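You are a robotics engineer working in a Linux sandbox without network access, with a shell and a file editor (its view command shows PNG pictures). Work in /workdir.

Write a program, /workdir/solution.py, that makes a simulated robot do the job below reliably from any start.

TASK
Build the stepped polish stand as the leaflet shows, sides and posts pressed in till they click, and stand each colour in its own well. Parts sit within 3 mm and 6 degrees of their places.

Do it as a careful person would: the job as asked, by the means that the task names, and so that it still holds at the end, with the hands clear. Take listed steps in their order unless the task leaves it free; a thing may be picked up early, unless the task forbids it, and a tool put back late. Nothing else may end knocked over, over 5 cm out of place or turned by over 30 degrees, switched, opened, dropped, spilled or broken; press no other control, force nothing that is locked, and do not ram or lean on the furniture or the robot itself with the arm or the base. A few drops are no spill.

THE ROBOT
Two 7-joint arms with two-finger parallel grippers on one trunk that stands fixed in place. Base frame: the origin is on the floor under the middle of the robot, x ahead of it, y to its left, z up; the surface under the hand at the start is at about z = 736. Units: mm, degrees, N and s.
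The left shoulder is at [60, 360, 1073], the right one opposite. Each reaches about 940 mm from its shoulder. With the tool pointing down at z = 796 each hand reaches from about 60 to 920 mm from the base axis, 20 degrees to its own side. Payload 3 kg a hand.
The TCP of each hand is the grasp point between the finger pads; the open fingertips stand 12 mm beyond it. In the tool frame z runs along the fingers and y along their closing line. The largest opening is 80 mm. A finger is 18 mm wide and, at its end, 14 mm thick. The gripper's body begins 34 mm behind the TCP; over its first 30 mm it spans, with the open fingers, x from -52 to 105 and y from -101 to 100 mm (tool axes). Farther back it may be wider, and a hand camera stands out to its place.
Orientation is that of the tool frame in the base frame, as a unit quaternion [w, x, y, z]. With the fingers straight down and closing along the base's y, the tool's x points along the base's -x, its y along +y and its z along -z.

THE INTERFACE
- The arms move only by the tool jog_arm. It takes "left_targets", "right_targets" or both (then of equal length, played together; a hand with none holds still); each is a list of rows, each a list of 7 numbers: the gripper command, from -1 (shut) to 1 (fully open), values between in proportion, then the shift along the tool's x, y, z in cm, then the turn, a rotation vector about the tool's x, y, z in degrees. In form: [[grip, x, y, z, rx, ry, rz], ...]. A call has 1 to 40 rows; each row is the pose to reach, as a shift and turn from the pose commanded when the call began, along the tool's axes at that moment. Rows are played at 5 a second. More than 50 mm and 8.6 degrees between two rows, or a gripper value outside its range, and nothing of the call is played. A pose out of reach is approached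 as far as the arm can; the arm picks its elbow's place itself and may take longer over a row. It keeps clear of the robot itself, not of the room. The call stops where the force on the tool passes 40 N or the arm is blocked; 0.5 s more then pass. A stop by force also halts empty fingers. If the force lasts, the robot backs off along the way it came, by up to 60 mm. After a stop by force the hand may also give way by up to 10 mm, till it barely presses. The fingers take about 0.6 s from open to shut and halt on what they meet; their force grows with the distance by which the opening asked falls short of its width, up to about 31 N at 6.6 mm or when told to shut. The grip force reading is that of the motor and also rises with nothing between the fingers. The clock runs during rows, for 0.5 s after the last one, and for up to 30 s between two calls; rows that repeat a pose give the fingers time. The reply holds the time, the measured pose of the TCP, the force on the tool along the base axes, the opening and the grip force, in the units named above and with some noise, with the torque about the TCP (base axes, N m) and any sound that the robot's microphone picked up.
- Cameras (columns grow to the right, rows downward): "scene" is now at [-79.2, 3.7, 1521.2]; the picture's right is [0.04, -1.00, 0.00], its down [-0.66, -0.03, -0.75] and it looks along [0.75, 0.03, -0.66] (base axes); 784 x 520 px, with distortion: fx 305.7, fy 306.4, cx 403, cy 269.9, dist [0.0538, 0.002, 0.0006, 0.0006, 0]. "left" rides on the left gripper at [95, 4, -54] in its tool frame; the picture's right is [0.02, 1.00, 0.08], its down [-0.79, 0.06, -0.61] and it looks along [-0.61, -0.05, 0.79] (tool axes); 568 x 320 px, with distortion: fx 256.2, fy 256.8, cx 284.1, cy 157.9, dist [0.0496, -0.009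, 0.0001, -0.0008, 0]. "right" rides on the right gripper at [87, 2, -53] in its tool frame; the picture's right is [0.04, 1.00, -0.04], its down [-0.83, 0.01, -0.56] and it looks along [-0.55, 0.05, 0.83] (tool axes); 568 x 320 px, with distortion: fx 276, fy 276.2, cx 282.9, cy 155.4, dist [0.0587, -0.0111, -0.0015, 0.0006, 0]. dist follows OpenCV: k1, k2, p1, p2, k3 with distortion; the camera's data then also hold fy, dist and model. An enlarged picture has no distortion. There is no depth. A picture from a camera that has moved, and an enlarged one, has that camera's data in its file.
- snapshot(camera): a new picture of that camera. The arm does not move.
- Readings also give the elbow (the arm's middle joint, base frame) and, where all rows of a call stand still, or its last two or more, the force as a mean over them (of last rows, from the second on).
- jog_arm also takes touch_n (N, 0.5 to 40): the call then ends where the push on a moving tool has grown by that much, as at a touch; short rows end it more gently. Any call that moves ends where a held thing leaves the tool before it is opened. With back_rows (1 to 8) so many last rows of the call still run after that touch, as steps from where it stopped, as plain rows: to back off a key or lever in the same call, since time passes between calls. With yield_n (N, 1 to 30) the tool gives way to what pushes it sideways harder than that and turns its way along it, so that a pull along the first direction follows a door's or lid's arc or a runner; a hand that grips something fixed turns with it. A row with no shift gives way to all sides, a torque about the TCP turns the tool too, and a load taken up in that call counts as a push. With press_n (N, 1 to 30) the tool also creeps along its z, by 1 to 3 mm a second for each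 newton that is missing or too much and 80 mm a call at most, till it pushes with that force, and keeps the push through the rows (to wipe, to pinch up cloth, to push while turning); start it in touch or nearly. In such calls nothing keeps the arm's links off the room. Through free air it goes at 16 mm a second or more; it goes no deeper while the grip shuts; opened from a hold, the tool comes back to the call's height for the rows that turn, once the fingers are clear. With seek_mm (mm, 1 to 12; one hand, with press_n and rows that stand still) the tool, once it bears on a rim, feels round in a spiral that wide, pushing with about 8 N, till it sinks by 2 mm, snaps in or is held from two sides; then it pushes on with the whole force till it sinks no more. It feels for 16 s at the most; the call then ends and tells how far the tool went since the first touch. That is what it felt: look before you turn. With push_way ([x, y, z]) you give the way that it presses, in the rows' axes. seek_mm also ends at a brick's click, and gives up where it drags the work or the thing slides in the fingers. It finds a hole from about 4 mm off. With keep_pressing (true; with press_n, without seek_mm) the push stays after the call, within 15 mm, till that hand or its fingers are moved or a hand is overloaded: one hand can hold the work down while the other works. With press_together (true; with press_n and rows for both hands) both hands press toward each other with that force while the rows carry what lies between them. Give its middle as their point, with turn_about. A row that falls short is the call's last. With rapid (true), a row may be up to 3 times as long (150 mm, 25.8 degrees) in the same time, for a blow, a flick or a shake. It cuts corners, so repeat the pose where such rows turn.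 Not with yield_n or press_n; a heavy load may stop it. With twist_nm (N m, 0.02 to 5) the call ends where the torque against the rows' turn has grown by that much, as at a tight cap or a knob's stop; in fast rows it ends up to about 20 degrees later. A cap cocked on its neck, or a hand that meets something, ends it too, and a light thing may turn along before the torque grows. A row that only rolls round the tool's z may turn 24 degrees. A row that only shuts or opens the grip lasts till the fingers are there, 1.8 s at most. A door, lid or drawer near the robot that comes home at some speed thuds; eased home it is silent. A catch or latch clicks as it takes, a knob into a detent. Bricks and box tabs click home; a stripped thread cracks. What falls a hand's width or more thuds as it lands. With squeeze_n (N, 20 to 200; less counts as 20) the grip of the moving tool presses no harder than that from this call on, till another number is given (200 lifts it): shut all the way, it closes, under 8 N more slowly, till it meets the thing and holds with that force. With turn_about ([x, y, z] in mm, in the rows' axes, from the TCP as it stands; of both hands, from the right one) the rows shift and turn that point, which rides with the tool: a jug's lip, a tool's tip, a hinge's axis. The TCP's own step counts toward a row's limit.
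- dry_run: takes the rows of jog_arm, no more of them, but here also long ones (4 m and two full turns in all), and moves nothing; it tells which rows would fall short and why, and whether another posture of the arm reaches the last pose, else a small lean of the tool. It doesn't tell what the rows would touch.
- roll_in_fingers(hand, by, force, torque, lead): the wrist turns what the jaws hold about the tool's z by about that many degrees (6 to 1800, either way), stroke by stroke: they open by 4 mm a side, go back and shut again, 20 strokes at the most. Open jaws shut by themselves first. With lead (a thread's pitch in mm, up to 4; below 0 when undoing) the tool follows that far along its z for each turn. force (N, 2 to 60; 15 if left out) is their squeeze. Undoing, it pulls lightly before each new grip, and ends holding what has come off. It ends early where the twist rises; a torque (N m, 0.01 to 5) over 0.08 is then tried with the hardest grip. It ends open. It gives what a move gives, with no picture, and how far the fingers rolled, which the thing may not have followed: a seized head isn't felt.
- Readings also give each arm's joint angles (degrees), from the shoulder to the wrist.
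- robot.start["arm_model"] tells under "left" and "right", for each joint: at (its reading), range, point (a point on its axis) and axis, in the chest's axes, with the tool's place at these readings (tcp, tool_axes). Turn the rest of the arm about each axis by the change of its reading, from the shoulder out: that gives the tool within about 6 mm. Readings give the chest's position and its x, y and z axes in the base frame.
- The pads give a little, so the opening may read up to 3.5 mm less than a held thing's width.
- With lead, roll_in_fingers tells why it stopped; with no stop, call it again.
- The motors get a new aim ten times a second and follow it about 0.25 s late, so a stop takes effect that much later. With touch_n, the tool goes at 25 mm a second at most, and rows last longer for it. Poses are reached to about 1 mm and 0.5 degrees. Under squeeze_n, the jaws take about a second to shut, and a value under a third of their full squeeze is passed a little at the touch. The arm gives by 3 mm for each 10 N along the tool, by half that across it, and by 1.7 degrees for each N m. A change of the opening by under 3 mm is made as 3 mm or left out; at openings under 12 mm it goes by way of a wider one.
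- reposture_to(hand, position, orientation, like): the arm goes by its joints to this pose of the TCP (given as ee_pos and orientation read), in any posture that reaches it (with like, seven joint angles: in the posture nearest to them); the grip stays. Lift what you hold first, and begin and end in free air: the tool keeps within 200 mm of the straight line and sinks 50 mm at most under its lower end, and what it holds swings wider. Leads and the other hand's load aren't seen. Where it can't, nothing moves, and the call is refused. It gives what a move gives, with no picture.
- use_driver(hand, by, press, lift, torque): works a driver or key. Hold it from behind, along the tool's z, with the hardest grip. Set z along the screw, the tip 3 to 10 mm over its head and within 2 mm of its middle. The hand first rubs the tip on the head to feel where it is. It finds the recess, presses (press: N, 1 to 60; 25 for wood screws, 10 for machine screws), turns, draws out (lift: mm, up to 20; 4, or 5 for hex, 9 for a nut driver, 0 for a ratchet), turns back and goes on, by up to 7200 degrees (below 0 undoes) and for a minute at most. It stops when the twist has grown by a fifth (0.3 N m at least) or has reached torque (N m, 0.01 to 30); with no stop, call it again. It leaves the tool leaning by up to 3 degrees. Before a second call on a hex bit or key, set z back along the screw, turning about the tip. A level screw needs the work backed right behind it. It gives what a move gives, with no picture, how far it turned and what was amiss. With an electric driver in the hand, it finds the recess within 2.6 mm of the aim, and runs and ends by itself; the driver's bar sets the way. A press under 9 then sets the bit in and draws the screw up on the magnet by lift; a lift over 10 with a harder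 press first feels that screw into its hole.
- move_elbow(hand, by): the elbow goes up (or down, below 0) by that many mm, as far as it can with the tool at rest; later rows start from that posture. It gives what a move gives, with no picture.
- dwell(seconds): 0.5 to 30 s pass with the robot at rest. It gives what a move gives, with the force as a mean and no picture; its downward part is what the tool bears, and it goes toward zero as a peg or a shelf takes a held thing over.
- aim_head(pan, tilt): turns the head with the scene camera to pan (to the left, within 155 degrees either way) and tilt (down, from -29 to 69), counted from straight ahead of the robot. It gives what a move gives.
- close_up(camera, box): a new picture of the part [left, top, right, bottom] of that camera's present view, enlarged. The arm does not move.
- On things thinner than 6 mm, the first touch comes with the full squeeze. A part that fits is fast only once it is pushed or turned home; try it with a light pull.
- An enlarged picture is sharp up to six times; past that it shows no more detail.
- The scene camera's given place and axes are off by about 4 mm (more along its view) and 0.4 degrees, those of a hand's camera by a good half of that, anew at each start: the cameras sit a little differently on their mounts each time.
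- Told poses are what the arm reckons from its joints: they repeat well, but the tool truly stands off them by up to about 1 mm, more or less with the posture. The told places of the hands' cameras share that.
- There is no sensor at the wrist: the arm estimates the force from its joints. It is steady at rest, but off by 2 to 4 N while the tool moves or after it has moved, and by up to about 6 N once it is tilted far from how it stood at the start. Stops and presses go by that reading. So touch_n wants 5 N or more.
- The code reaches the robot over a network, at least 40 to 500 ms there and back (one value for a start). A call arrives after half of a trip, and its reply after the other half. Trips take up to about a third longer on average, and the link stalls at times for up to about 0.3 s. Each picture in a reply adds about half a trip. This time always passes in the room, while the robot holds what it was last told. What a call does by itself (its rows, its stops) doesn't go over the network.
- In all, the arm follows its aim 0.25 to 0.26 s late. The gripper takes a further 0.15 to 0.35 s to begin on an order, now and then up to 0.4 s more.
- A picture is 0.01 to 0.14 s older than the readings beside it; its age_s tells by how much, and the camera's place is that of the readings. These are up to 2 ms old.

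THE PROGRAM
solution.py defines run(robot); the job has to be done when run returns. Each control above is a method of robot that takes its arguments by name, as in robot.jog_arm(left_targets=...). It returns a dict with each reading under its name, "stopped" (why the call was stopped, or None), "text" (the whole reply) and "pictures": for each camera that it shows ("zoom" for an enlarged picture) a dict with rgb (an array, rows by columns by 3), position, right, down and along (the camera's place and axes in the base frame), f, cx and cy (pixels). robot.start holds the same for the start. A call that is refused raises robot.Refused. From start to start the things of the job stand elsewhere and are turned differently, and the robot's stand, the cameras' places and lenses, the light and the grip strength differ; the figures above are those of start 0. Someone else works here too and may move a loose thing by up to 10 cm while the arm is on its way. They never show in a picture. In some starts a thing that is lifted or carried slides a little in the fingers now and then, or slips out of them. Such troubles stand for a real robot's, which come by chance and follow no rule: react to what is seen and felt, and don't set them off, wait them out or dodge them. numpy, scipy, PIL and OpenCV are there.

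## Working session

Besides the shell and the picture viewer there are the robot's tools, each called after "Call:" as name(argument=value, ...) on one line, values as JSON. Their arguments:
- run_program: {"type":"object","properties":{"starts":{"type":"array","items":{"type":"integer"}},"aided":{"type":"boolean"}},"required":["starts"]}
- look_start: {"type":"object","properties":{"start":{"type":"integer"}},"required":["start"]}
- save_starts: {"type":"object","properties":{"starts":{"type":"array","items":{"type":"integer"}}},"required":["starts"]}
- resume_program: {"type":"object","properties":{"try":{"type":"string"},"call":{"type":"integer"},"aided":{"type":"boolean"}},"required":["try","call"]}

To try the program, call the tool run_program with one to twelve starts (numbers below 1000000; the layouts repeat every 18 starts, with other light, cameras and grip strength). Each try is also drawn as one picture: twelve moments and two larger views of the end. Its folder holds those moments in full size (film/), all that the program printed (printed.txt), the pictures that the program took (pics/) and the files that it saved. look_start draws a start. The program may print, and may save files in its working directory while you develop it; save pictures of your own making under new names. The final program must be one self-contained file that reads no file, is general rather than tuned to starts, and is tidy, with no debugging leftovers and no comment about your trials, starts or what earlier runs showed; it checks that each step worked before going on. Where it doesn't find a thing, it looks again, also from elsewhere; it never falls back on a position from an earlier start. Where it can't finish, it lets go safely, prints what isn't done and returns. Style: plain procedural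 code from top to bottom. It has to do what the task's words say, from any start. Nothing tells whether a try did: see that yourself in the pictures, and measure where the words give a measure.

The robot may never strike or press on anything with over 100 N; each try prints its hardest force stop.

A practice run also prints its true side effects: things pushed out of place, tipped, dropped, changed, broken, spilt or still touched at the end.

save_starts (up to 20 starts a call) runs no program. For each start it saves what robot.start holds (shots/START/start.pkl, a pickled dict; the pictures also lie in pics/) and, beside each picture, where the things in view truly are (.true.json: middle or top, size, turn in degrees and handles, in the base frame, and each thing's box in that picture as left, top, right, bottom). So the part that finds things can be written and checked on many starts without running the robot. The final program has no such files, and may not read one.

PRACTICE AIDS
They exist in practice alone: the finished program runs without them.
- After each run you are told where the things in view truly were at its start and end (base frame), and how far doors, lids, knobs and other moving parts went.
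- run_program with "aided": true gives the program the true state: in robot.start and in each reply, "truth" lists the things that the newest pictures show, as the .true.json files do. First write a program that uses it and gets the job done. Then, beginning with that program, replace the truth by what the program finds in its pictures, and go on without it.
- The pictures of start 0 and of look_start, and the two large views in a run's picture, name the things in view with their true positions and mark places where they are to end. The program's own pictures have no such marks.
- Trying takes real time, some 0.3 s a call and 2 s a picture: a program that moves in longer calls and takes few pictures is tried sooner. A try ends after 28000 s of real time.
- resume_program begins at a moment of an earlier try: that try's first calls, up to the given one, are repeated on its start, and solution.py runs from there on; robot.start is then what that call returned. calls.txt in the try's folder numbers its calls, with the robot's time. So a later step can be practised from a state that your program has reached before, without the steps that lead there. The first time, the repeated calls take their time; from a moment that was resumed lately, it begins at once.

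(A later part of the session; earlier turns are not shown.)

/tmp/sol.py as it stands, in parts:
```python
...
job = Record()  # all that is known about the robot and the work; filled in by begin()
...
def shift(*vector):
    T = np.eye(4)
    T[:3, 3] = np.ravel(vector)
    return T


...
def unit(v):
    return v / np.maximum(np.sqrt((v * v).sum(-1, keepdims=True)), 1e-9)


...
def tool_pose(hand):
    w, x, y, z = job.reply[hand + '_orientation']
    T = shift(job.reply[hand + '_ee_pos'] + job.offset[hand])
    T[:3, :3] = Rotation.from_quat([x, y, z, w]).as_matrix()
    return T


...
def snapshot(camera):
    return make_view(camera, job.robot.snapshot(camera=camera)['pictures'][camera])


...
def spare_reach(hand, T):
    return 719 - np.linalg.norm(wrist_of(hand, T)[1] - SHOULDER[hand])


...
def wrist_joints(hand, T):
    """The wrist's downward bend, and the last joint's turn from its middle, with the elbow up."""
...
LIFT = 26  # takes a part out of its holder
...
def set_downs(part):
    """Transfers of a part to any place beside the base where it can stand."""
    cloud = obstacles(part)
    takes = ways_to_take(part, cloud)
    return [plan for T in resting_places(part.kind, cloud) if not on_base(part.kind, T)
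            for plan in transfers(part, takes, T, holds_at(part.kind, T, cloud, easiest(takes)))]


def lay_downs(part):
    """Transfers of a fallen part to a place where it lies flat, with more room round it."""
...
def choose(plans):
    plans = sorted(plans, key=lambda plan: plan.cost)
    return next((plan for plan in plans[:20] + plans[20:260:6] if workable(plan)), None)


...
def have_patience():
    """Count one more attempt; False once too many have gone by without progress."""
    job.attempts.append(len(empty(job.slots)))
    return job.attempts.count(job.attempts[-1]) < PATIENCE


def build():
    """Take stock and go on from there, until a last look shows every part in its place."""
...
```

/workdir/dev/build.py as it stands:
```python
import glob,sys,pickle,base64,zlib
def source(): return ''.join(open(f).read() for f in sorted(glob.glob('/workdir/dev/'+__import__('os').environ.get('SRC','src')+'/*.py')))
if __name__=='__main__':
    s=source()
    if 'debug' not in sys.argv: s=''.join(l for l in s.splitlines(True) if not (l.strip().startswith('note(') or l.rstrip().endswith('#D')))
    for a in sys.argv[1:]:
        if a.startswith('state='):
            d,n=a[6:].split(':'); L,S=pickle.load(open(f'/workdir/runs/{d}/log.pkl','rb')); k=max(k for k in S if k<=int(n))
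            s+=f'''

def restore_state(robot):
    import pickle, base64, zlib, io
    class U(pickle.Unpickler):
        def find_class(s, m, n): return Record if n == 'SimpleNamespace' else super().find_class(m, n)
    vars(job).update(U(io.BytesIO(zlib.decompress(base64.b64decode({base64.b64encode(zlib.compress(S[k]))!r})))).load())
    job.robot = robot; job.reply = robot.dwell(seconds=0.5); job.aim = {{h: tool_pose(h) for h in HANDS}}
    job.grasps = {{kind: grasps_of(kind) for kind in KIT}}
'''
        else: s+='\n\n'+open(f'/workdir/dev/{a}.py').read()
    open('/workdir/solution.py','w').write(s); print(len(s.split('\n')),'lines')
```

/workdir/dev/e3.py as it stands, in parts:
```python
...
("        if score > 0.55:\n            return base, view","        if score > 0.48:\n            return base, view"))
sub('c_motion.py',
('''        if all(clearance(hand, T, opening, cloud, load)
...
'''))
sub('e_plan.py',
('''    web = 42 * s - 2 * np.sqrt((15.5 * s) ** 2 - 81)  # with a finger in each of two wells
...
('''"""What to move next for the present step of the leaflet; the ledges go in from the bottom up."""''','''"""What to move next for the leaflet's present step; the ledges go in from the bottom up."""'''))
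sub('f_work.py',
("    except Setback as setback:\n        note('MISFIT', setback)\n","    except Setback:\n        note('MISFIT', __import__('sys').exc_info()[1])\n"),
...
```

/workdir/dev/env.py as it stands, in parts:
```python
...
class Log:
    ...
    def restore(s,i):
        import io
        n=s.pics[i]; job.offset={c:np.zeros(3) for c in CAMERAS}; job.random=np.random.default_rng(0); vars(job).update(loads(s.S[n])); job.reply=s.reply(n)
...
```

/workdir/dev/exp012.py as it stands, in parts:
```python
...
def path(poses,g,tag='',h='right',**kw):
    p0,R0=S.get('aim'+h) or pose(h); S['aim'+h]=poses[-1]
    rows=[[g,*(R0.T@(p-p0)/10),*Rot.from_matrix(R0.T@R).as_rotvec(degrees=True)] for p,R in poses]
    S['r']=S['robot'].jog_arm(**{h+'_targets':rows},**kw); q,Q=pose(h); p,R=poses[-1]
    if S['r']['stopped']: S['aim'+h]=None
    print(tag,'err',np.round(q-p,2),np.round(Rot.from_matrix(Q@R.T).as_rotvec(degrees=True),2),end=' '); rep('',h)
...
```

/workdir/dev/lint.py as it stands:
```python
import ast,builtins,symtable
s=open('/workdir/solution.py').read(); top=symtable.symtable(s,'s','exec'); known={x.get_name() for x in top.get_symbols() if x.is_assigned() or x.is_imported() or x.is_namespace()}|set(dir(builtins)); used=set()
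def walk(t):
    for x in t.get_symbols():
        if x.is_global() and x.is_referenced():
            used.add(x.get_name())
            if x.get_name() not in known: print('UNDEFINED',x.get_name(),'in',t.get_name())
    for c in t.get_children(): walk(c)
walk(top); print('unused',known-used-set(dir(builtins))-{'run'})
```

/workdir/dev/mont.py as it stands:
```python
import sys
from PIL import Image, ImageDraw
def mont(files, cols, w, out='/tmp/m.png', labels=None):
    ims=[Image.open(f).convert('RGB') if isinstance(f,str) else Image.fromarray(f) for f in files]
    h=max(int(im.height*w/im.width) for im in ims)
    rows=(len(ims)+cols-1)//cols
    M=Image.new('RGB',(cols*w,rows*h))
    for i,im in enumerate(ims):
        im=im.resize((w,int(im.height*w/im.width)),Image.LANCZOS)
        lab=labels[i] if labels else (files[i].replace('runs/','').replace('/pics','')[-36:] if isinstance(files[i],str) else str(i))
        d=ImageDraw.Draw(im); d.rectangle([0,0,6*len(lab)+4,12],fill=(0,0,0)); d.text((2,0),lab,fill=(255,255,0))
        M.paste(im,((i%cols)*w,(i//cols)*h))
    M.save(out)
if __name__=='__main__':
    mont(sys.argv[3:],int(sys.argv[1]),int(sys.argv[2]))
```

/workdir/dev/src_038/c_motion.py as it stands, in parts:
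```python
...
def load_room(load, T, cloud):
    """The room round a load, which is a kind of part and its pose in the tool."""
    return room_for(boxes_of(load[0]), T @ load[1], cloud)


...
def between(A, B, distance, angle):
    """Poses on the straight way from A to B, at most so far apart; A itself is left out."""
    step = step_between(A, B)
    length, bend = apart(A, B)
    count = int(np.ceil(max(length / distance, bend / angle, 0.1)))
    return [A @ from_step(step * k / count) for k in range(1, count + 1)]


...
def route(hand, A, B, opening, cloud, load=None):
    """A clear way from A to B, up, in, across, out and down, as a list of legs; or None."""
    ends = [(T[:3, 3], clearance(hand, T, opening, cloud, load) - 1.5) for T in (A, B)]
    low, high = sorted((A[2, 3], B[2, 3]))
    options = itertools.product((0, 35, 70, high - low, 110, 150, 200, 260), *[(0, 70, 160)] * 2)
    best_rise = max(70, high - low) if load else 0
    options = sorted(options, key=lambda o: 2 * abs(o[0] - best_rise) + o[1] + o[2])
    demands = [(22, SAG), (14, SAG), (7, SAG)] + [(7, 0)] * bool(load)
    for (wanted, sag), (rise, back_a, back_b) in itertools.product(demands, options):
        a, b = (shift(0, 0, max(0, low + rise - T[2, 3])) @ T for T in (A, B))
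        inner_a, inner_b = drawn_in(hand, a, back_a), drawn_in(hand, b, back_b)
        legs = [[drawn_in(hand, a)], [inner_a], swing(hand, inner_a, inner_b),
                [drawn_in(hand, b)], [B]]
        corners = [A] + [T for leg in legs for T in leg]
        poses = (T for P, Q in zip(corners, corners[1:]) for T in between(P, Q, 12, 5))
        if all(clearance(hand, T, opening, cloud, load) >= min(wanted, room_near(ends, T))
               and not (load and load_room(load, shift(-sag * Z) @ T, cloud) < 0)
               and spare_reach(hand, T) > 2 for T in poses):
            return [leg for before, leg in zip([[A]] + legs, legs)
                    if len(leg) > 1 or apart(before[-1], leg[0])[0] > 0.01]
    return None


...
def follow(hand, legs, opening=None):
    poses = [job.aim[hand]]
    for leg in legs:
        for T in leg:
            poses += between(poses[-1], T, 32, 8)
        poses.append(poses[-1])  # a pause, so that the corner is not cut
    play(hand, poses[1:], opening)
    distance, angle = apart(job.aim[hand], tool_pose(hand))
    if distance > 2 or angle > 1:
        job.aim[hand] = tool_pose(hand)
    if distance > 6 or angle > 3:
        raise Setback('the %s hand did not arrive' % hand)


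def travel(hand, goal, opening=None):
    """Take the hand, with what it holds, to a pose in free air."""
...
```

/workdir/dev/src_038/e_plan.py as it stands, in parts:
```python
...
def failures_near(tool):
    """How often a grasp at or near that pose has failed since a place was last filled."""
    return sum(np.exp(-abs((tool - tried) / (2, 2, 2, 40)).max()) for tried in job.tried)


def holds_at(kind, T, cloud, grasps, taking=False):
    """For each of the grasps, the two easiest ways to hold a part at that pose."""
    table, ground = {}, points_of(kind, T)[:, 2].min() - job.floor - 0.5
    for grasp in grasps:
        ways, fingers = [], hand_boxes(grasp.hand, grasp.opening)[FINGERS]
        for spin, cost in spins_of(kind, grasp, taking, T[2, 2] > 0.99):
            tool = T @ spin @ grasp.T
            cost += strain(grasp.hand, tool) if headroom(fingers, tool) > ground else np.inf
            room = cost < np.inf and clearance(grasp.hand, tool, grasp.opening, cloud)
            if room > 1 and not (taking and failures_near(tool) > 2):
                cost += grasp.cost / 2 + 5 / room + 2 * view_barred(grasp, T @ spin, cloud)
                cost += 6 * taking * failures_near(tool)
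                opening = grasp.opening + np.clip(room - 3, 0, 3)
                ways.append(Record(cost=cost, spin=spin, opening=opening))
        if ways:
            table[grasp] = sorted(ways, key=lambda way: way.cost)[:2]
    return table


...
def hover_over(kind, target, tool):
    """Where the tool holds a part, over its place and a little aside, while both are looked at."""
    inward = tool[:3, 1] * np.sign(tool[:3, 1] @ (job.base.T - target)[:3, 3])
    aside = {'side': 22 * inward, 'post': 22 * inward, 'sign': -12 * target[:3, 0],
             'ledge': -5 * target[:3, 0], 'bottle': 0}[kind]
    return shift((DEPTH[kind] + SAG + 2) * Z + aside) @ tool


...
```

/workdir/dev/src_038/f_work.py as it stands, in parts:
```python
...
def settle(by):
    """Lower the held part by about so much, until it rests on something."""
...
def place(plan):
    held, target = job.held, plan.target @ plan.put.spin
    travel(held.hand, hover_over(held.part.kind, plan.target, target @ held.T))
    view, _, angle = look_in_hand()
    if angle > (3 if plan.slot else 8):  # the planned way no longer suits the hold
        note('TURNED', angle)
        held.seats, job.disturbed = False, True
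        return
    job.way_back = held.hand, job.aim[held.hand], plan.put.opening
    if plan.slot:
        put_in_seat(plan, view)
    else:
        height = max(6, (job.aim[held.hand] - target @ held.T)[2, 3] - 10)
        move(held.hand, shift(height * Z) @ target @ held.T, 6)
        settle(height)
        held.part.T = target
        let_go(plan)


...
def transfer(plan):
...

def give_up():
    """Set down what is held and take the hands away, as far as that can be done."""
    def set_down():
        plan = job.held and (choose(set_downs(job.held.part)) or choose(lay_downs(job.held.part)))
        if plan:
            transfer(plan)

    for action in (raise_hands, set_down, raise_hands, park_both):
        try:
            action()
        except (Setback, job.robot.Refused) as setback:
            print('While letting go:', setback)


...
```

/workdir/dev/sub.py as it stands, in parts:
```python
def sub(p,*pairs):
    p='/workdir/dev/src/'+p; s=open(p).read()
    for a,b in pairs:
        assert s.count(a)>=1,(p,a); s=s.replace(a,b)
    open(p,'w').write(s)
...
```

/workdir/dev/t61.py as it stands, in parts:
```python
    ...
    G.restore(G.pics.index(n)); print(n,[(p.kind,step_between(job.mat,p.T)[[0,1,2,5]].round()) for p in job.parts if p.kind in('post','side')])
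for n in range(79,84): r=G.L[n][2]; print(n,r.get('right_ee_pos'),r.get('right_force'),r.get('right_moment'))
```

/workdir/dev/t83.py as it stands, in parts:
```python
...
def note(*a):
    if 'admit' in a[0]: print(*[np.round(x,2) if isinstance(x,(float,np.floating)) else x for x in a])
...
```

```bash
cd /workdir/dev; export OMP_NUM_THREADS=1; cat exp029.py | head -20; cat > /tmp/e.py <<'E'
import sys; sys.path.insert(0,'/workdir/dev')
from sub import *
sub('c_motion.py',('and not (load and load_room(load, shift(-sag * Z) @ T, cloud) < 0)','and not (load and sag and load_room(load, shift(-sag * Z) @ T, cloud) < 0)'))
sub('f_work.py',('''def give_up():
    """Set down what is held and take the hands away, as far as that can be done."""
    def set_down():
        plan = job.held and (choose(set_downs(job.held.part)) or choose(lay_downs(job.held.part)))
        if plan:
            transfer(plan)

    for action in (raise_hands, set_down, raise_hands, park_both):
''','''def set_aside():
    plan = job.held and (choose(set_downs(job.held.part)) or choose(lay_downs(job.held.part)))
    if plan:
        transfer(plan)


def set_straight_down():
    if job.held:
        hand = job.held.hand
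        job.way_back = hand, shift(LIFT * Z) @ job.aim[hand], job.held.opening
        settle(job.aim[hand][2, 3] - job.floor)
        job.held = None


def give_up():
    """Set down what is held and take the hands away, as far as that can be done."""
    for action in (raise_hands, set_aside, set_straight_down, raise_hands, park_both):
'''))
E
python3 /tmp/e.py; tail -3 /tmp/old.txt /tmp/new.txt
```

```text
def run(robot):
    restore_state(robot)
    job.wide = snapshot('scene'); job.attempts = []; job.way_back = None
    tool = tool_pose('left')
    part = min(loose(['bottle']), key=lambda p: np.linalg.norm((p.T - tool)[:2, 3]))
    hold = inverse(part.T) @ shift(0, 0, 800.9 - 911.8) @ tool
    job.held = Record(hand='left', T=hold, gripped=hold, width=15.8, opening=22, cost=0, seats=True, pinch=False, part=part)
    feel_grip()
    while have_patience():
        try:
            build()
            return
        except (Setback, robot.Refused) as setback:
            note('SETBACK', setback, job.reply['left_joint angles'])
    give_up()tail: option used in invalid context -- 3
```

```bash
cd /workdir/dev; cat > exp040.py <<'E'
def run(robot):
    restore_state(robot)
    job.wide = snapshot('scene'); job.attempts = []; job.way_back = job.held = None; job.tried = []
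    job.parts = [p for p in job.parts if p.placed or p.kind != 'post']
    job.slots = sum(job.steps[:3], [])
    while have_patience():
        try:
            build()
            return
        except (Setback, robot.Refused) as setback:
            note('SETBACK', setback)
    give_up()
E
python3 build.py state=039_start530:125 exp040 debug; python3 lint.py; tail -n 2 /tmp/old.txt; tail -n 2 /tmp/new.txt
```

```text
2324 lines
unused set()
13 126s {} sign 0.80 [-90, 39, 23] | side 0.87 [-13, -35, 24] | post 0.73 [101, -359, 91]
14 57s {} post 0.79 [71, -357, 91]
13 128s {} sign 0.80 [-90, 39, 23] | side 0.87 [-13, -35, 24] | post 0.73 [101, -359, 91]
14 56s {} post 0.79 [71, -357, 91]
```

Call:
resume_program(try="038_start530", call=132)

```text
start 530: the program ran to its end; ended at 839 s after 128 calls; force stops 7, the hardest at 80 N; side effects: polish post on the floor; picture: runs/040_start530/film.png
truly, at the start (base frame, mm): header sign middle [585.0, 645.0, 768.0], turned 121.0 degrees; bottle ledge middle [417.0, 528.0, 749.0], turned -59.0 degrees; green tester bottle middle [708.0, 253.0, 778.0], turned 165.0 degrees; beige tester bottle middle [772.0, 149.0, 778.0], turned -25.0 degrees; pink tester bottle middle [786.0, 96.0, 778.0], turned 164.0 degrees; red tester bottle middle [658.0, 163.0, 778.0], turned 25.0 degrees; bottle ledge middle [473.0, 571.0, 749.0], turned 118.0 degrees; blue tester bottle middle [699.0, 45.0, 778.0], turned -51.0 degrees; teal tester bottle middle [602.0, 184.0, 778.0], turned -100.0 degrees; black tester bottle middle [662.0, 96.0, 778.0], turned -167.0 degrees; orange tester bottle middle [741.0, 39.0, 778.0], turned 62.0 degrees; bottle ledge middle [523.0, 620.0, 749.0], turned 127.0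 degrees; purple tester bottle middle [623.0, 121.0, 778.0], turned 136.0 degrees; white tester bottle middle [702.0, 108.0, 778.0], turned 176.0 degrees; brown tester bottle middle [639.0, 210.0, 778.0], turned 153.0 degrees; yellow tester bottle middle [745.0, 193.0, 778.0], turned 162.0 degrees
truly, at the end (base frame, mm): header sign middle [586.0, 645.0, 768.0], turned 121.0 degrees; bottle ledge middle [417.0, 528.0, 749.0], turned -59.0 degrees; green tester bottle middle [708.0, 253.0, 778.0], turned 165.0 degrees; beige tester bottle middle [772.0, 149.0, 778.0], turned -25.0 degrees; pink tester bottle middle [786.0, 96.0, 778.0], turned 164.0 degrees; red tester bottle middle [659.0, 163.0, 778.0], turned 25.0 degrees; bottle ledge middle [473.0, 571.0, 749.0], turned 118.0 degrees; blue tester bottle middle [699.0, 45.0, 778.0], turned -51.0 degrees; teal tester bottle middle [601.0, 186.0, 778.0], turned -99.0 degrees; black tester bottle middle [662.0, 96.0, 778.0], turned -167.0 degrees; orange tester bottle middle [741.0, 39.0, 778.0], turned 62.0 degrees; bottle ledge middle [523.0, 620.0, 749.0], turned 127.0 degrees; purple tester bottle middle [623.0, 122.0, 778.0], turned 136.0 degrees; white tester bottle middle [702.0, 108.0, 778.0], turned 176.0 degrees; brown tester bottle middle [639.0, 210.0, 778.0], turned 153.0 degrees; yellow tester bottle middle [745.0, 193.0, 778.0], turned 162.0 degrees
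```

```bash
cd /workdir/dev; grep -v "^\s*$" ../runs/040_start530/printed.txt | grep -vE "steer|cells|best" | cut -c1-220 | head -70
```

```text
[5 289s] stand from head 0.95 [-0.9  -0.2  -0.   -0.   -0.    0.04]
[14 315s]    admit post 0.22 0.66
[14 315s]    admit post 0.21 0.65
[14 315s] missing {'post': 1}
[32 381s]    aright post [257.13 142.57 220.11 162.08]
[32 381s] missing {}
[35 415s] PLAN pass post left cost 11.51 at [-18.07  -0.71  13.06] tilt 57.24 w 14.86 [  0.     0.   146.71]
[37 422s] pick look 0.89 [-0.06  0.04  1.32 -0.13 -0.   -0.01]
[37 422s]    aright post [295.15 171.09 259.13 191.1 ]
[43 430s] lower 5 lag 0.3 [-2.5, -0.4, 2.9] []
[44 431s] lower -0.6 lag -0.8 [-2.4, -0.6, 2.9] []
[45 433s] gap 14.2 14.86 slack [-2.02 -0.    4.01  0.    0.12  0.  ] [-2.4, -1.2, 2.7]
[50 446s] in hand 0.81 9.79 0.21 119.7
[50 446s]    slip [-9.03 42.8 ] [ 2.82  0.81 -1.04 -0.15 -4.31  0.17] foot [-3.46 -0.77  0.82]
[50 446s] TURNED
[52 446s] PLAN pass post left cost 5.69 at [-11.07   0.1   11.91] tilt 52.8 w 14.86 [  0.     0.   146.71]
[55 456s] in hand 0.79 9.77 0.26 120.36
[55 456s]    slip [-8.95 55.64] [ 2.89  0.83 -0.98 -0.15 -4.11  0.18] foot [-3.4  -0.78  0.96]
[59 466s] meet look 0.94 [ 0.21 -0.12 -0.06 -0.45 -0.08 -0.03]
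[64 473s] gap 14.8 14.86 slack [0.07 0.   0.33 0.   0.04 0.  ] [0.0, -1.2, 0.2]
[68 483s] PLAN stage post right cost 0.77 at [  0.15  -0.   146.4 ] tilt 15.04 w 14.86 None
[69 507s] SETBACK stopped in row 22 (right hand): the force on the tool passed its limit at 80 N (the readings are from after the stop); the commanded pose is now the measured one
[72 522s] REPOSTURE [7.5, -9.2, 5.4, 130.3, 1.1, 59.0, -0.7]
[75 522s] stand from head 0.95 [-0.03  0.01 -0.   -0.   -0.    0.  ]
[76 522s] PLAN stage post right cost 0.77 at [  0.15  -0.   146.4 ] tilt 15.04 w 14.86 None
[77 555s] SETBACK the right hand did not arrive
[78 558s] SETBACK the right hand did not arrive
[83 568s] stand from head 0.96 [ 0.02  0.02  0.   -0.   -0.    0.  ]
[84 568s] PLAN stage post right cost 0.77 at [  0.15  -0.   146.4 ] tilt 15.04 w 14.86 None
[85 599s] SETBACK stopped in row 31 (right hand): the force on the tool passed its limit at 49 N (the readings are from after the stop); the commanded pose is now the measured one
[90 609s] stand from head 0.95 [ 0.05 -0.01  0.   -0.   -0.    0.01]
[91 609s] PLAN stage post right cost 0.77 at [  0.15  -0.   146.4 ] tilt 15.04 w 14.86 None
[92 641s] SETBACK stopped in row 31 (right hand): the force on the tool passed its limit at 58 N (the readings are from after the stop); the commanded pose is now the measured one
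[97 651s] stand from head 0.95 [-0.01 -0.   -0.    0.    0.   -0.  ]
[98 651s] PLAN stage post right cost 0.77 at [  0.15  -0.   146.4 ] tilt 15.04 w 14.86 None
[99 683s] SETBACK stopped in row 31 (right hand): the force on the tool passed its limit at 52 N (the readings are from after the stop); the commanded pose is now the measured one
[104 693s] stand from head 0.95 [-0.01  0.01 -0.   -0.   -0.    0.  ]
[105 693s] PLAN stage post right cost 0.77 at [  0.15  -0.   146.4 ] tilt 15.04 w 14.86 None
[106 724s] SETBACK stopped in row 31 (right hand): the force on the tool passed its limit at 52 N (the readings are from after the stop); the commanded pose is now the measured one
[111 734s] stand from head 0.95 [-0.   -0.05 -0.    0.    0.   -0.  ]
[112 734s] PLAN stage post right cost 0.77 at [  0.15  -0.   146.4 ] tilt 15.04 w 14.86 None
[113 766s] SETBACK stopped in row 31 (right hand): the force on the tool passed its limit at 52 N (the readings are from after the stop); the commanded pose is now the measured one
[118 776s] stand from head 0.96 [-0.05  0.01 -0.    0.    0.   -0.01]
[119 776s] PLAN stage post right cost 0.77 at [  0.15  -0.   146.4 ] tilt 15.04 w 14.86 None
[120 809s] SETBACK the right hand did not arrive
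While letting go: the right hand did not arrive
[122 812s] PLAN stage post right cost 0.31 at [  0.15  -0.   146.4 ] tilt 15.04 w 14.86 None
While letting go: stopped in row 10 (right hand): the force on the tool passed its limit at 46 N (the readings are from after the stop); the commanded pose is now the measured one
[124 829s] lower 3.5 lag 3.5 [-0.8, -1.8, 5.6] []
[125 830s] lower -2.9 lag -2.9 [-0.1, -1.7, 3.1] []
[127 833s] HEARD heard: thud
cpu 354
```

View /workdir/runs/040_start530/film.png

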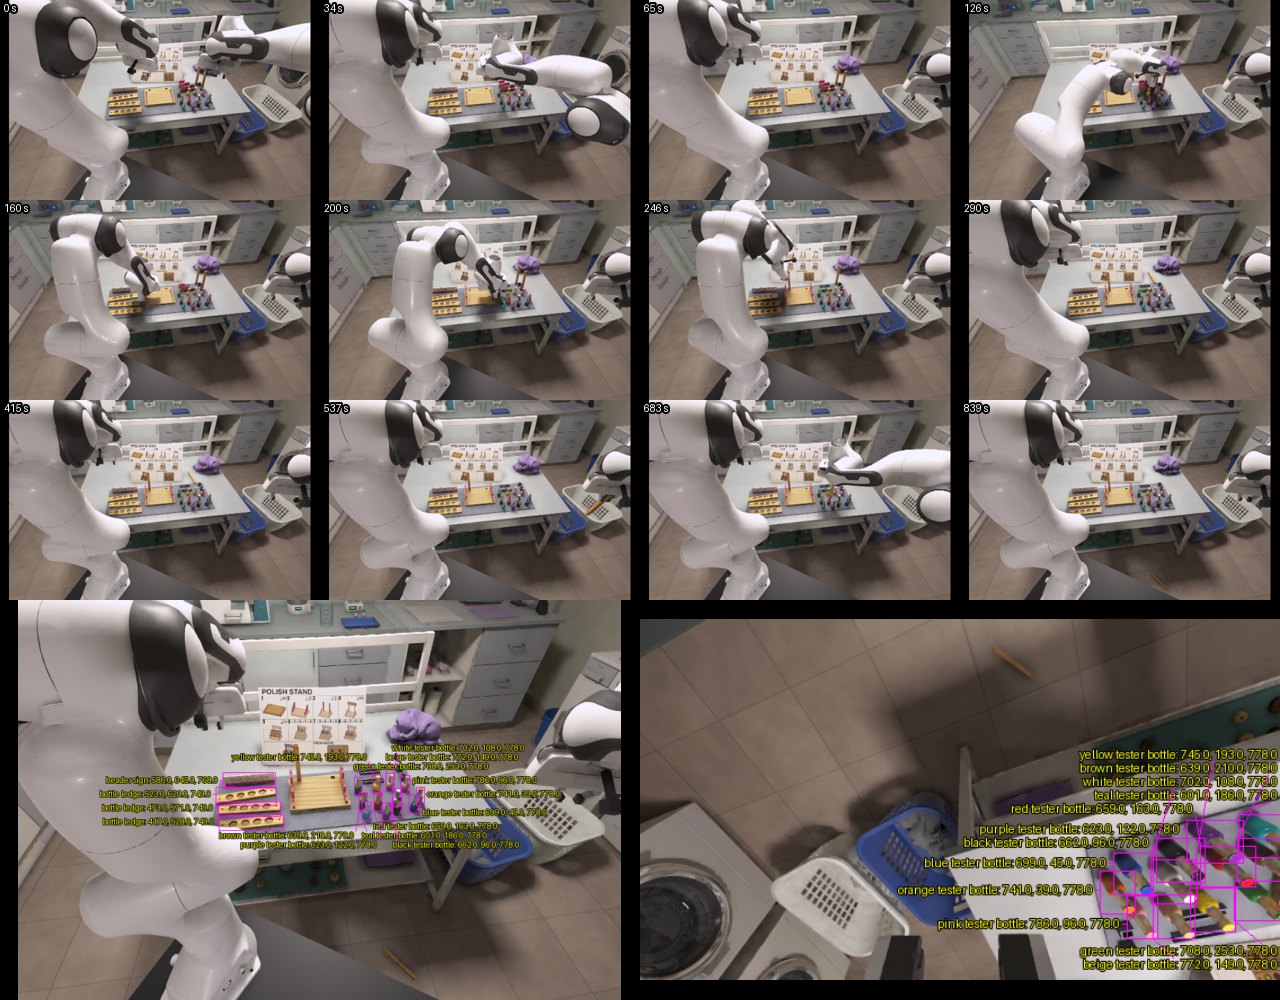

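```bash
cd /workdir/dev; export OMP_NUM_THREADS=1; cat > t85.py <<'E'
from env import *
G=Log('040_start530'); G.restore(len(G.pics)-1)
for n in list(range(64,73))+list(range(76,80))+[84,85,86,87,92,120,121,122,123,124,125,126,127]:
    name,kw,r=G.L[n]
    if 'right_ee_pos' not in r or name=='dry_run': print(n,name,r['text'][:300].replace('\n',' ')); continue
    job.reply=r; T=tool_pose('right')
    print(n,name,[(k[0],len(v)) for k,v in kw.items() if 'targets' in k],r['time_s'],T[:3,3].round(),'z',T[:3,2],'J',np.round(r['right_joint angles']),'elb',np.round(r['right_elbow']),'F',np.round(r['right_force']),'wj',np.round(wrist_joints('right',T)),round(spare_reach('right',T)))
print(G.L[69][2]['text'][:900]); print(G.L[77][2]['text'][:400])
print(job.mat)
E
python3 t85.py
```

```text
64 jog_arm [('r', 1)] 473.2 [545. 251. 987.] z [-0.35  0.79 -0.5 ] J [  52.   43.  -15.   80.   80.   66. -113.] elb [ 244. -157. 1250.] F [ 0. -1.  0.] wj [14. 72.] 90
65 jog_arm [('l', 1)] 474.5 [545. 250. 987.] z [-0.35  0.79 -0.5 ] J [  52.   43.  -15.   80.   80.   66. -113.] elb [ 244. -157. 1250.] F [-0. -2.  0.] wj [14. 72.] 90
66 jog_arm [('l', 21)] 479.4 [545. 250. 987.] z [-0.35  0.79 -0.5 ] J [  52.   43.  -15.   80.   80.   66. -113.] elb [ 244. -157. 1250.] F [-0. -1.  0.] wj [14. 72.] 90
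67 jog_arm [('l', 15)] 483.2 [545. 251. 987.] z [-0.35  0.79 -0.5 ] J [  52.   43.  -15.   80.   80.   66. -113.] elb [ 244. -157. 1250.] F [ 0. -2.  2.] wj [14. 72.] 90
68 dry_run every row is in reach
69 jog_arm [('r', 22)] 507.0 [651. 155. 951.] z [ 0.27  0.02 -0.96] J [  69.   50.  -38.   74.   23.   52. -149.] elb [ 211. -113. 1224.] F [-1. -0.  3.] wj [48. 85.] 62
70 jog_arm [('r', 10)] 510.1 [606. 116. 985.] z [ 0.27  0.02 -0.96] J [  77.   37.  -42.   93.   19.   46. -149.] elb [ 167. -139. 1289.] F [-0. -2.  1.] wj [44. 83.] 118
71 jog_arm [('r', 30)] 516.9 [ 537. -250. 1063.] z [ 0. -0. -1.] J [ 117.   30. -111.  129.   30.   66.  -23.] elb [  69. -208. 1362.] F [ 0. -1.  2.] wj [ 59. -45.] 272
72 reposture_to [] 522.2 [ 538. -249. 1063.] z [-0. -0. -1.] J [  8.  -9.   5. 130.   1.  59.  -1.] elb [  90. -348. 1398.] F [ 1.  0. -0.] wj [ 59. -45.] 271
76 dry_run every row is in reach
77 jog_arm [('r', 31)] 555.2 [649. 153. 951.] z [ 0.27  0.01 -0.96] J [  28.   46.   21.   74.  -31.   54. -122.] elb [ 293. -202. 1239.] F [-3. -8. 34.] wj [49. 85.] 63
78 jog_arm [('r', 10)] 558.3 [604. 113. 963.] z [ 0.26  0.01 -0.97] J [  24.   33.   23.   93.  -30.   48. -120.] elb [ 264. -236. 1296.] F [-1. -1.  1.] wj [42. 82.] 121
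79 jog_arm [('r', 10)] 561.1 [558.  74. 985.] z [ 0.26  0.01 -0.97] J [  19.   21.   26.  108.  -28.   44. -120.] elb [ 222. -266. 1341.] F [ 1. -0.  0.] wj [39. 81.] 178
84 dry_run every row is in reach
85 jog_arm [('r', 31)] 599.0 [652. 151. 951.] z [ 0.26  0.01 -0.97] J [  25.   47.   26.   73.  -35.   56. -121.] elb [ 300. -209. 1235.] F [-0. -0.  4.] wj [49. 85.] 61
86 jog_arm [('r', 10)] 602.2 [606. 112. 985.] z [ 0.26  0.01 -0.97] J [  19.   33.   29.   92.  -33.   51. -119.] elb [ 267. -247. 1299.] F [-0. -1.  1.] wj [45. 83.] 117
87 jog_arm [('r', 29)] 608.7 [ 537. -249. 1064.] z [ 0.   -0.01 -1.  ] J [ -2. -10.  14. 130.   2.  59.  -2.] elb [  86. -340. 1398.] F [-0. -0.  0.] wj [ 59. -45.] 272
92 jog_arm [('r', 31)] 641.1 [650. 152. 952.] z [ 0.26  0.   -0.97] J [  24.   47.   27.   73.  -36.   56. -121.] elb [ 301. -210. 1234.] F [-0. -1.  4.] wj [49. 85.] 62
120 jog_arm [('r', 31)] 808.7 [650. 153. 951.] z [ 0.27 -0.   -0.96] J [  22.   49.   32.   72.  -41.   58. -119.] elb [ 308. -215. 1229.] F [-1. -7. 36.] wj [49. 84.] 62
121 jog_arm [('r', 10)] 811.8 [605. 112. 962.] z [ 0.26  0.   -0.97] J [  15.   36.   34.   92.  -39.   51. -116.] elb [ 282. -254. 1287.] F [ 1. -2.  2.] wj [43. 83.] 120
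122 dry_run every row is in reach
123 jog_arm [('r', 10)] 827.9 [650. 152. 951.] z [ 0.26  0.   -0.97] J [  22.   48.   31.   73.  -40.   58. -119.] elb [ 307. -216. 1230.] F [-0. -2.  2.] wj [49. 85.] 61
124 jog_arm [('r', 2)] 829.0 [649. 153. 951.] z [ 0.26  0.   -0.97] J [  22.   48.   31.   73.  -40.   58. -119.] elb [ 307. -216. 1230.] F [-1. -2.  6.] wj [49. 85.] 61
125 jog_arm [('r', 1)] 829.9 [649. 153. 951.] z [ 0.26  0.   -0.97] J [  22.   48.   31.   73.  -40.   58. -119.] elb [ 307. -216. 1231.] F [-0. -2.  3.] wj [49. 85.] 61
126 jog_arm [('r', 1)] 831.0 [649. 153. 951.] z [ 0.26  0.   -0.97] J [  22.   48.   31.   73.  -40.   58. -119.] elb [ 307. -216. 1231.] F [-0. -2.  3.] wj [49. 85.] 62
127 jog_arm [('r', 5)] 832.7 [650. 152. 978.] z [ 0.26  0.   -0.97] J [  22.   47.   32.   72.  -39.   60. -120.] elb [ 303. -218. 1239.] F [-0. -2.  1.] wj [52. 86.] 58
time_s: 507.0
left_ee_pos: [471.9, 627.6, 1064.5]
left_orientation: [0.001, -0.284, 0.959, 0.001]
left_force: [-1.0, 1.4, 1.3]
left_moment: [-0.21, -0.25, 0.12]
left_finger_gap: 29.1
left_finger_force: 0.1
left_joint angles: [-50.8, -9.6, 17.2, 130.1, 3.1, 59.0, -2.4]
left_elbow: [95.1, 363.9, 1398.0]
right_ee_pos: [651.0, 155.5, 951.2]
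right_orientation: [-0.008, 0.991, 0.01, 0.136]
right_force: [-1.2, -0.5, 3.1]
right_moment: [-0.09, 0.09, 0.02]
right_finger_gap: 14.8
right_finger_force: 36.0
right_joint angles: [68.7, 50.4, -37.9, 74.3, 23.2, 51.6, -148.7]
right_elbow: [211.1, -113.1, 1224.0]
right joints allow a turn about the tool's z of: [280.0, -70.0]
chest position: [-0.1, 0.1, 1073.0]
chest axes: [[1.0, 0.0, 0.0], [0.0, 1.0, 0.0], [0.0, 0.0, 1.0]]
head pan, tilt: [23.1, 44.2]
stops so far: 1, the hardest at 80 N
stopped in row 22 (right hand): the force on the tool passed its li
time_s: 555.2
left_ee_pos: [471.2, 627.6, 1065.0]
left_orientation: [0.001, -0.284, 0.959, 0.001]
left_force: [-2.3, 1.4, 2.6]
left_moment: [-0.14, -0.25, 0.0]
left_finger_gap: 29.1
left_finger_force: 0.1
left_joint angles: [-50.8, -9.6, 17.2, 130.1, 3.1, 59.0, -2.4]
left_elbow: [95.1, 363.9, 1398.0]
right_ee_pos: [649.3, 152.7, 951.4]
right_orientation: [-0.002, 0.991, 0.008, 0.134]
right_force: 
[[  0.86  -0.52   0.   638.51]
 [  0.52   0.86   0.   383.54]
 [ -0.     0.     1.   743.97]
 [  0.     0.     0.     1.  ]]
```

```bash
cd /workdir/dev; export OMP_NUM_THREADS=1; cat > /tmp/e.py <<'E'
import sys; sys.path.insert(0,'/workdir/dev')
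from sub import *
sub('c_motion.py',('''               and not (load and sag and load_room(load, shift(-sag * Z) @ T, cloud) < 0)
''','''               and not (load and load_room(load, shift(-sag * Z) @ T, cloud) < 0
                        and (sag or np.hypot(*(T - A)[:2, 3]) > -ends[0][1]))
'''),
('''    """A clear way from A to B, up, in, across, out and down, as a list of legs; or None."""
''','''    """A clear way from A to B, up, in, across, out and down, as a list of legs; or None.

    A load that touches something at A may only be drawn straight up along it.
    """
'''),
('''            poses += between(poses[-1], T, 32, 8)
''','''            steep = unit((poses[-1] - T)[:3, 3])[2] > 0.7  # nothing gives way under a descent
            poses += between(poses[-1], T, 14 if steep else 32, 8)
'''))
sub('f_work.py',('''def set_straight_down():
    if job.held:
        hand = job.held.hand
        job.way_back = hand, shift(LIFT * Z) @ job.aim[hand], job.held.opening
        settle(job.aim[hand][2, 3] - job.floor)
        job.held = None


''',''),('(raise_hands, set_aside, set_straight_down, raise_hands, park_both)','3 * [raise_hands, set_aside] + [raise_hands, park_both]'),
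('''    held, target = job.held, plan.target @ plan.put.spin
    travel(held.hand, hover_over(held.part.kind, plan.target, target @ held.T))
''','''    held, target, tried = job.held, plan.target @ plan.put.spin, job.tried
    job.tried = tried if plan.slot else tried + [target @ held.T]
    travel(held.hand, hover_over(held.part.kind, plan.target, target @ held.T))
    job.tried = tried
'''))
sub('e_plan.py',('''            if room > 1 and not (taking and failures_near(tool) > 2):
''','''            if room > 1 and failures_near(tool) <= 2:
'''),('6 * taking * failures_near(tool)','6 * failures_near(tool)'),
('''"""How often a grasp at or near that pose has failed since a place was last filled."""''','''"""How often a hand has failed at or near that pose since a place was last filled."""'''))
E
python3 /tmp/e.py; sed -n '/^def route/,/^# ---/p' src/c_motion.py; python3 build.py state=039_start530:125 exp040 debug; python3 lint.py
```

```text
def route(hand, A, B, opening, cloud, load=None):
    """A clear way from A to B, up, in, across, out and down, as a list of legs; or None.

    A load that touches something at A may only be drawn straight up along it.
    """
    ends = [(T[:3, 3], clearance(hand, T, opening, cloud, load) - 1.5) for T in (A, B)]
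    low, high = sorted((A[2, 3], B[2, 3]))
    options = itertools.product((0, 35, 70, high - low, 110, 150, 200, 260), *[(0, 70, 160)] * 2)
    best_rise = max(70, high - low) if load else 0
    options = sorted(options, key=lambda o: 2 * abs(o[0] - best_rise) + o[1] + o[2])
    demands = [(22, SAG), (14, SAG), (7, SAG)] + [(7, 0)] * bool(load)
    for (wanted, sag), (rise, back_a, back_b) in itertools.product(demands, options):
        a, b = (shift(0, 0, max(0, low + rise - T[2, 3])) @ T for T in (A, B))
        inner_a, inner_b = drawn_in(hand, a, back_a), drawn_in(hand, b, back_b)
        legs = [[drawn_in(hand, a)], [inner_a], swing(hand, inner_a, inner_b),
                [drawn_in(hand, b)], [B]]
        corners = [A] + [T for leg in legs for T in leg]
        poses = (T for P, Q in zip(corners, corners[1:]) for T in between(P, Q, 12, 5))
        if all(clearance(hand, T, opening, cloud, load) >= min(wanted, room_near(ends, T))
               and not (load and load_room(load, shift(-sag * Z) @ T, cloud) < 0
                        and (sag or np.hypot(*(T - A)[:2, 3]) > -ends[0][1]))
               and spare_reach(hand, T) > 2 for T in poses):
            return [leg for before, leg in zip([[A]] + legs, legs)
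                    if len(leg) > 1 or apart(before[-1], leg[0])[0] > 0.01]
    return None


# ---------------------------------------------------------------- the arms: moving
2323 lines
unused set()
```

Call:
resume_program(try="038_start530", call=132)

```text
start 530: the program ran to its end; ended at 612 s after 143 calls; force stops 0; side effects: none; picture: runs/041_start530/film.png
truly, at the start (base frame, mm): header sign middle [585.0, 645.0, 768.0], turned 121.0 degrees; bottle ledge middle [417.0, 528.0, 749.0], turned -59.0 degrees; green tester bottle middle [708.0, 253.0, 778.0], turned 165.0 degrees; beige tester bottle middle [772.0, 149.0, 778.0], turned -25.0 degrees; pink tester bottle middle [786.0, 96.0, 778.0], turned 164.0 degrees; red tester bottle middle [658.0, 163.0, 778.0], turned 25.0 degrees; bottle ledge middle [473.0, 571.0, 749.0], turned 118.0 degrees; blue tester bottle middle [699.0, 45.0, 778.0], turned -51.0 degrees; teal tester bottle middle [602.0, 184.0, 778.0], turned -100.0 degrees; black tester bottle middle [662.0, 96.0, 778.0], turned -167.0 degrees; orange tester bottle middle [741.0, 39.0, 778.0], turned 62.0 degrees; bottle ledge middle [523.0, 620.0, 749.0], turned 127.0 degrees; purple tester bottle middle [623.0, 121.0, 778.0], turned 136.0 degrees; white tester bottle middle [702.0, 108.0, 778.0], turned 176.0 degrees; brown tester bottle middle [639.0, 210.0, 778.0], turned 153.0 degrees; yellow tester bottle middle [745.0, 193.0, 778.0], turned 162.0 degrees
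truly, at the end (base frame, mm): header sign middle [698.0, 419.0, 931.0], turned 121.0 degrees; bottle ledge middle [417.0, 528.0, 749.0], turned -59.0 degrees; green tester bottle middle [708.0, 253.0, 778.0], turned 165.0 degrees; beige tester bottle middle [772.0, 149.0, 778.0], turned -25.0 degrees; pink tester bottle middle [786.0, 96.0, 778.0], turned 164.0 degrees; red tester bottle middle [658.0, 163.0, 778.0], turned 25.0 degrees; bottle ledge middle [473.0, 571.0, 749.0], turned 118.0 degrees; blue tester bottle middle [699.0, 45.0, 778.0], turned -51.0 degrees; teal tester bottle middle [602.0, 184.0, 778.0], turned -100.0 degrees; black tester bottle middle [662.0, 96.0, 778.0], turned -167.0 degrees; orange tester bottle middle [741.0, 39.0, 778.0], turned 62.0 degrees; bottle ledge middle [523.0, 620.0, 749.0], turned 127.0 degrees; purple tester bottle middle [623.0, 121.0, 778.0], turned 136.0 degrees; white tester bottle middle [702.0, 108.0, 778.0], turned 176.0 degrees; brown tester bottle middle [639.0, 210.0, 778.0], turned 153.0 degrees; yellow tester bottle middle [745.0, 193.0, 778.0], turned 162.0 degrees
```

```bash
cd /workdir/dev && export OMP_NUM_THREADS=1 && python3 build.py && python3 lint.py; grep -c "note(" ../solution.py; awk 'length>100' ../solution.py | head; wc -l ../solution.py; rm -rf src_042; cp -r src src_042; diff -r src_038 src
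```

```text
2238 lines
unused set()
0
2237 ../solution.py
diff -r src_038/b_vision.py src/b_vision.py
386c386
< SPACE = np.arange(-270, 250, CELL), np.arange(-540, 540, CELL), np.arange(-8, 200, CELL)
---
> SPACE = np.arange(-270, 340, CELL), np.arange(-540, 540, CELL), np.arange(-8, 200, CELL)
473,474c473,475
<     in_front = apply(inverse(leaflet.T), points)[:, 0].reshape(size) < -margin
<     return tinted & in_front & ~solid, CELL * distance_transform_edt(~solid) < 45
---
>     x, y, _ = apply(inverse(leaflet.T), points).T
>     exposed = ((x < -margin) | (abs(y) > 210 + margin)).reshape(size)
>     return tinted & exposed & ~solid, CELL * distance_transform_edt(~solid) < 45
552a554,565
> def admit(guess, views):
>     """Add a guess to the known parts, unless it lives on the edges of a like part behind it."""
>     alike = [part for part in job.parts if part.kind == guess.kind]
>     before = edges_confirmed(alike, views)
>     job.parts.append(guess)
>     hits, shown = np.subtract(edges_confirmed(alike + [guess], views), before)
>     if hits < 0.65 * shown: note('   admit', guess.kind, hits / shown, support([guess], views))  #D
>     if hits < 0.56 * shown:
>         job.parts.pop()
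>     return guess in job.parts
> 
> 
566,568c579,581
<         job.parts.append(guesses.pop(int(np.argmax(scores))))
<         if (fallen or kind == 'post') and turn_aright(job.parts[-1], views):
<             fit_on_mat(job.parts[-1:], views, rise=1.0 * fallen)
---
>         best = guesses.pop(int(np.argmax(scores)))
>         if admit(best, views) and (fallen or kind == 'post') and turn_aright(best, views):
>             fit_on_mat([best], views, rise=1.0 * fallen)
diff -r src_038/c_motion.py src/c_motion.py
137c137,140
<     """A clear way from A to B, up, in, across, out and down, as a list of legs; or None."""
---
>     """A clear way from A to B, up, in, across, out and down, as a list of legs; or None.
> 
>     A load that touches something at A may only be drawn straight up along it.
>     """
152c155,156
<                and not (load and load_room(load, shift(-sag * Z) @ T, cloud) < 0)
---
>                and not (load and load_room(load, shift(-sag * Z) @ T, cloud) < 0
>                         and (sag or np.hypot(*(T - A)[:2, 3]) > -ends[0][1]))
224c228,229
<             poses += between(poses[-1], T, 32, 8)
---
>             steep = unit((poses[-1] - T)[:3, 3])[2] > 0.7  # nothing gives way under a descent
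>             poses += between(poses[-1], T, 14 if steep else 32, 8)
diff -r src_038/e_plan.py src/e_plan.py
129c129
<     """How often a grasp at or near that pose has failed since a place was last filled."""
---
>     """How often a hand has failed at or near that pose since a place was last filled."""
142c142
<             if room > 1 and not (taking and failures_near(tool) > 2):
---
>             if room > 1 and failures_near(tool) <= 2:
144c144
<                 cost += 6 * taking * failures_near(tool)
---
>                 cost += 6 * failures_near(tool)
diff -r src_038/f_work.py src/f_work.py
225c225,226
<     held, target = job.held, plan.target @ plan.put.spin
---
>     held, target, tried = job.held, plan.target @ plan.put.spin, job.tried
>     job.tried = tried if plan.slot else tried + [target @ held.T]
226a228
>     job.tried = tried
360a363,368
> def set_aside():
>     plan = job.held and (choose(set_downs(job.held.part)) or choose(lay_downs(job.held.part)))
>     if plan:
>         transfer(plan)
> 
> 
363,368c371
<     def set_down():
<         plan = job.held and (choose(set_downs(job.held.part)) or choose(lay_downs(job.held.part)))
<         if plan:
<             transfer(plan)
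< 
<     for action in (raise_hands, set_down, raise_hands, park_both):
---
>     for action in 3 * [raise_hands, set_aside] + [raise_hands, park_both]:
```

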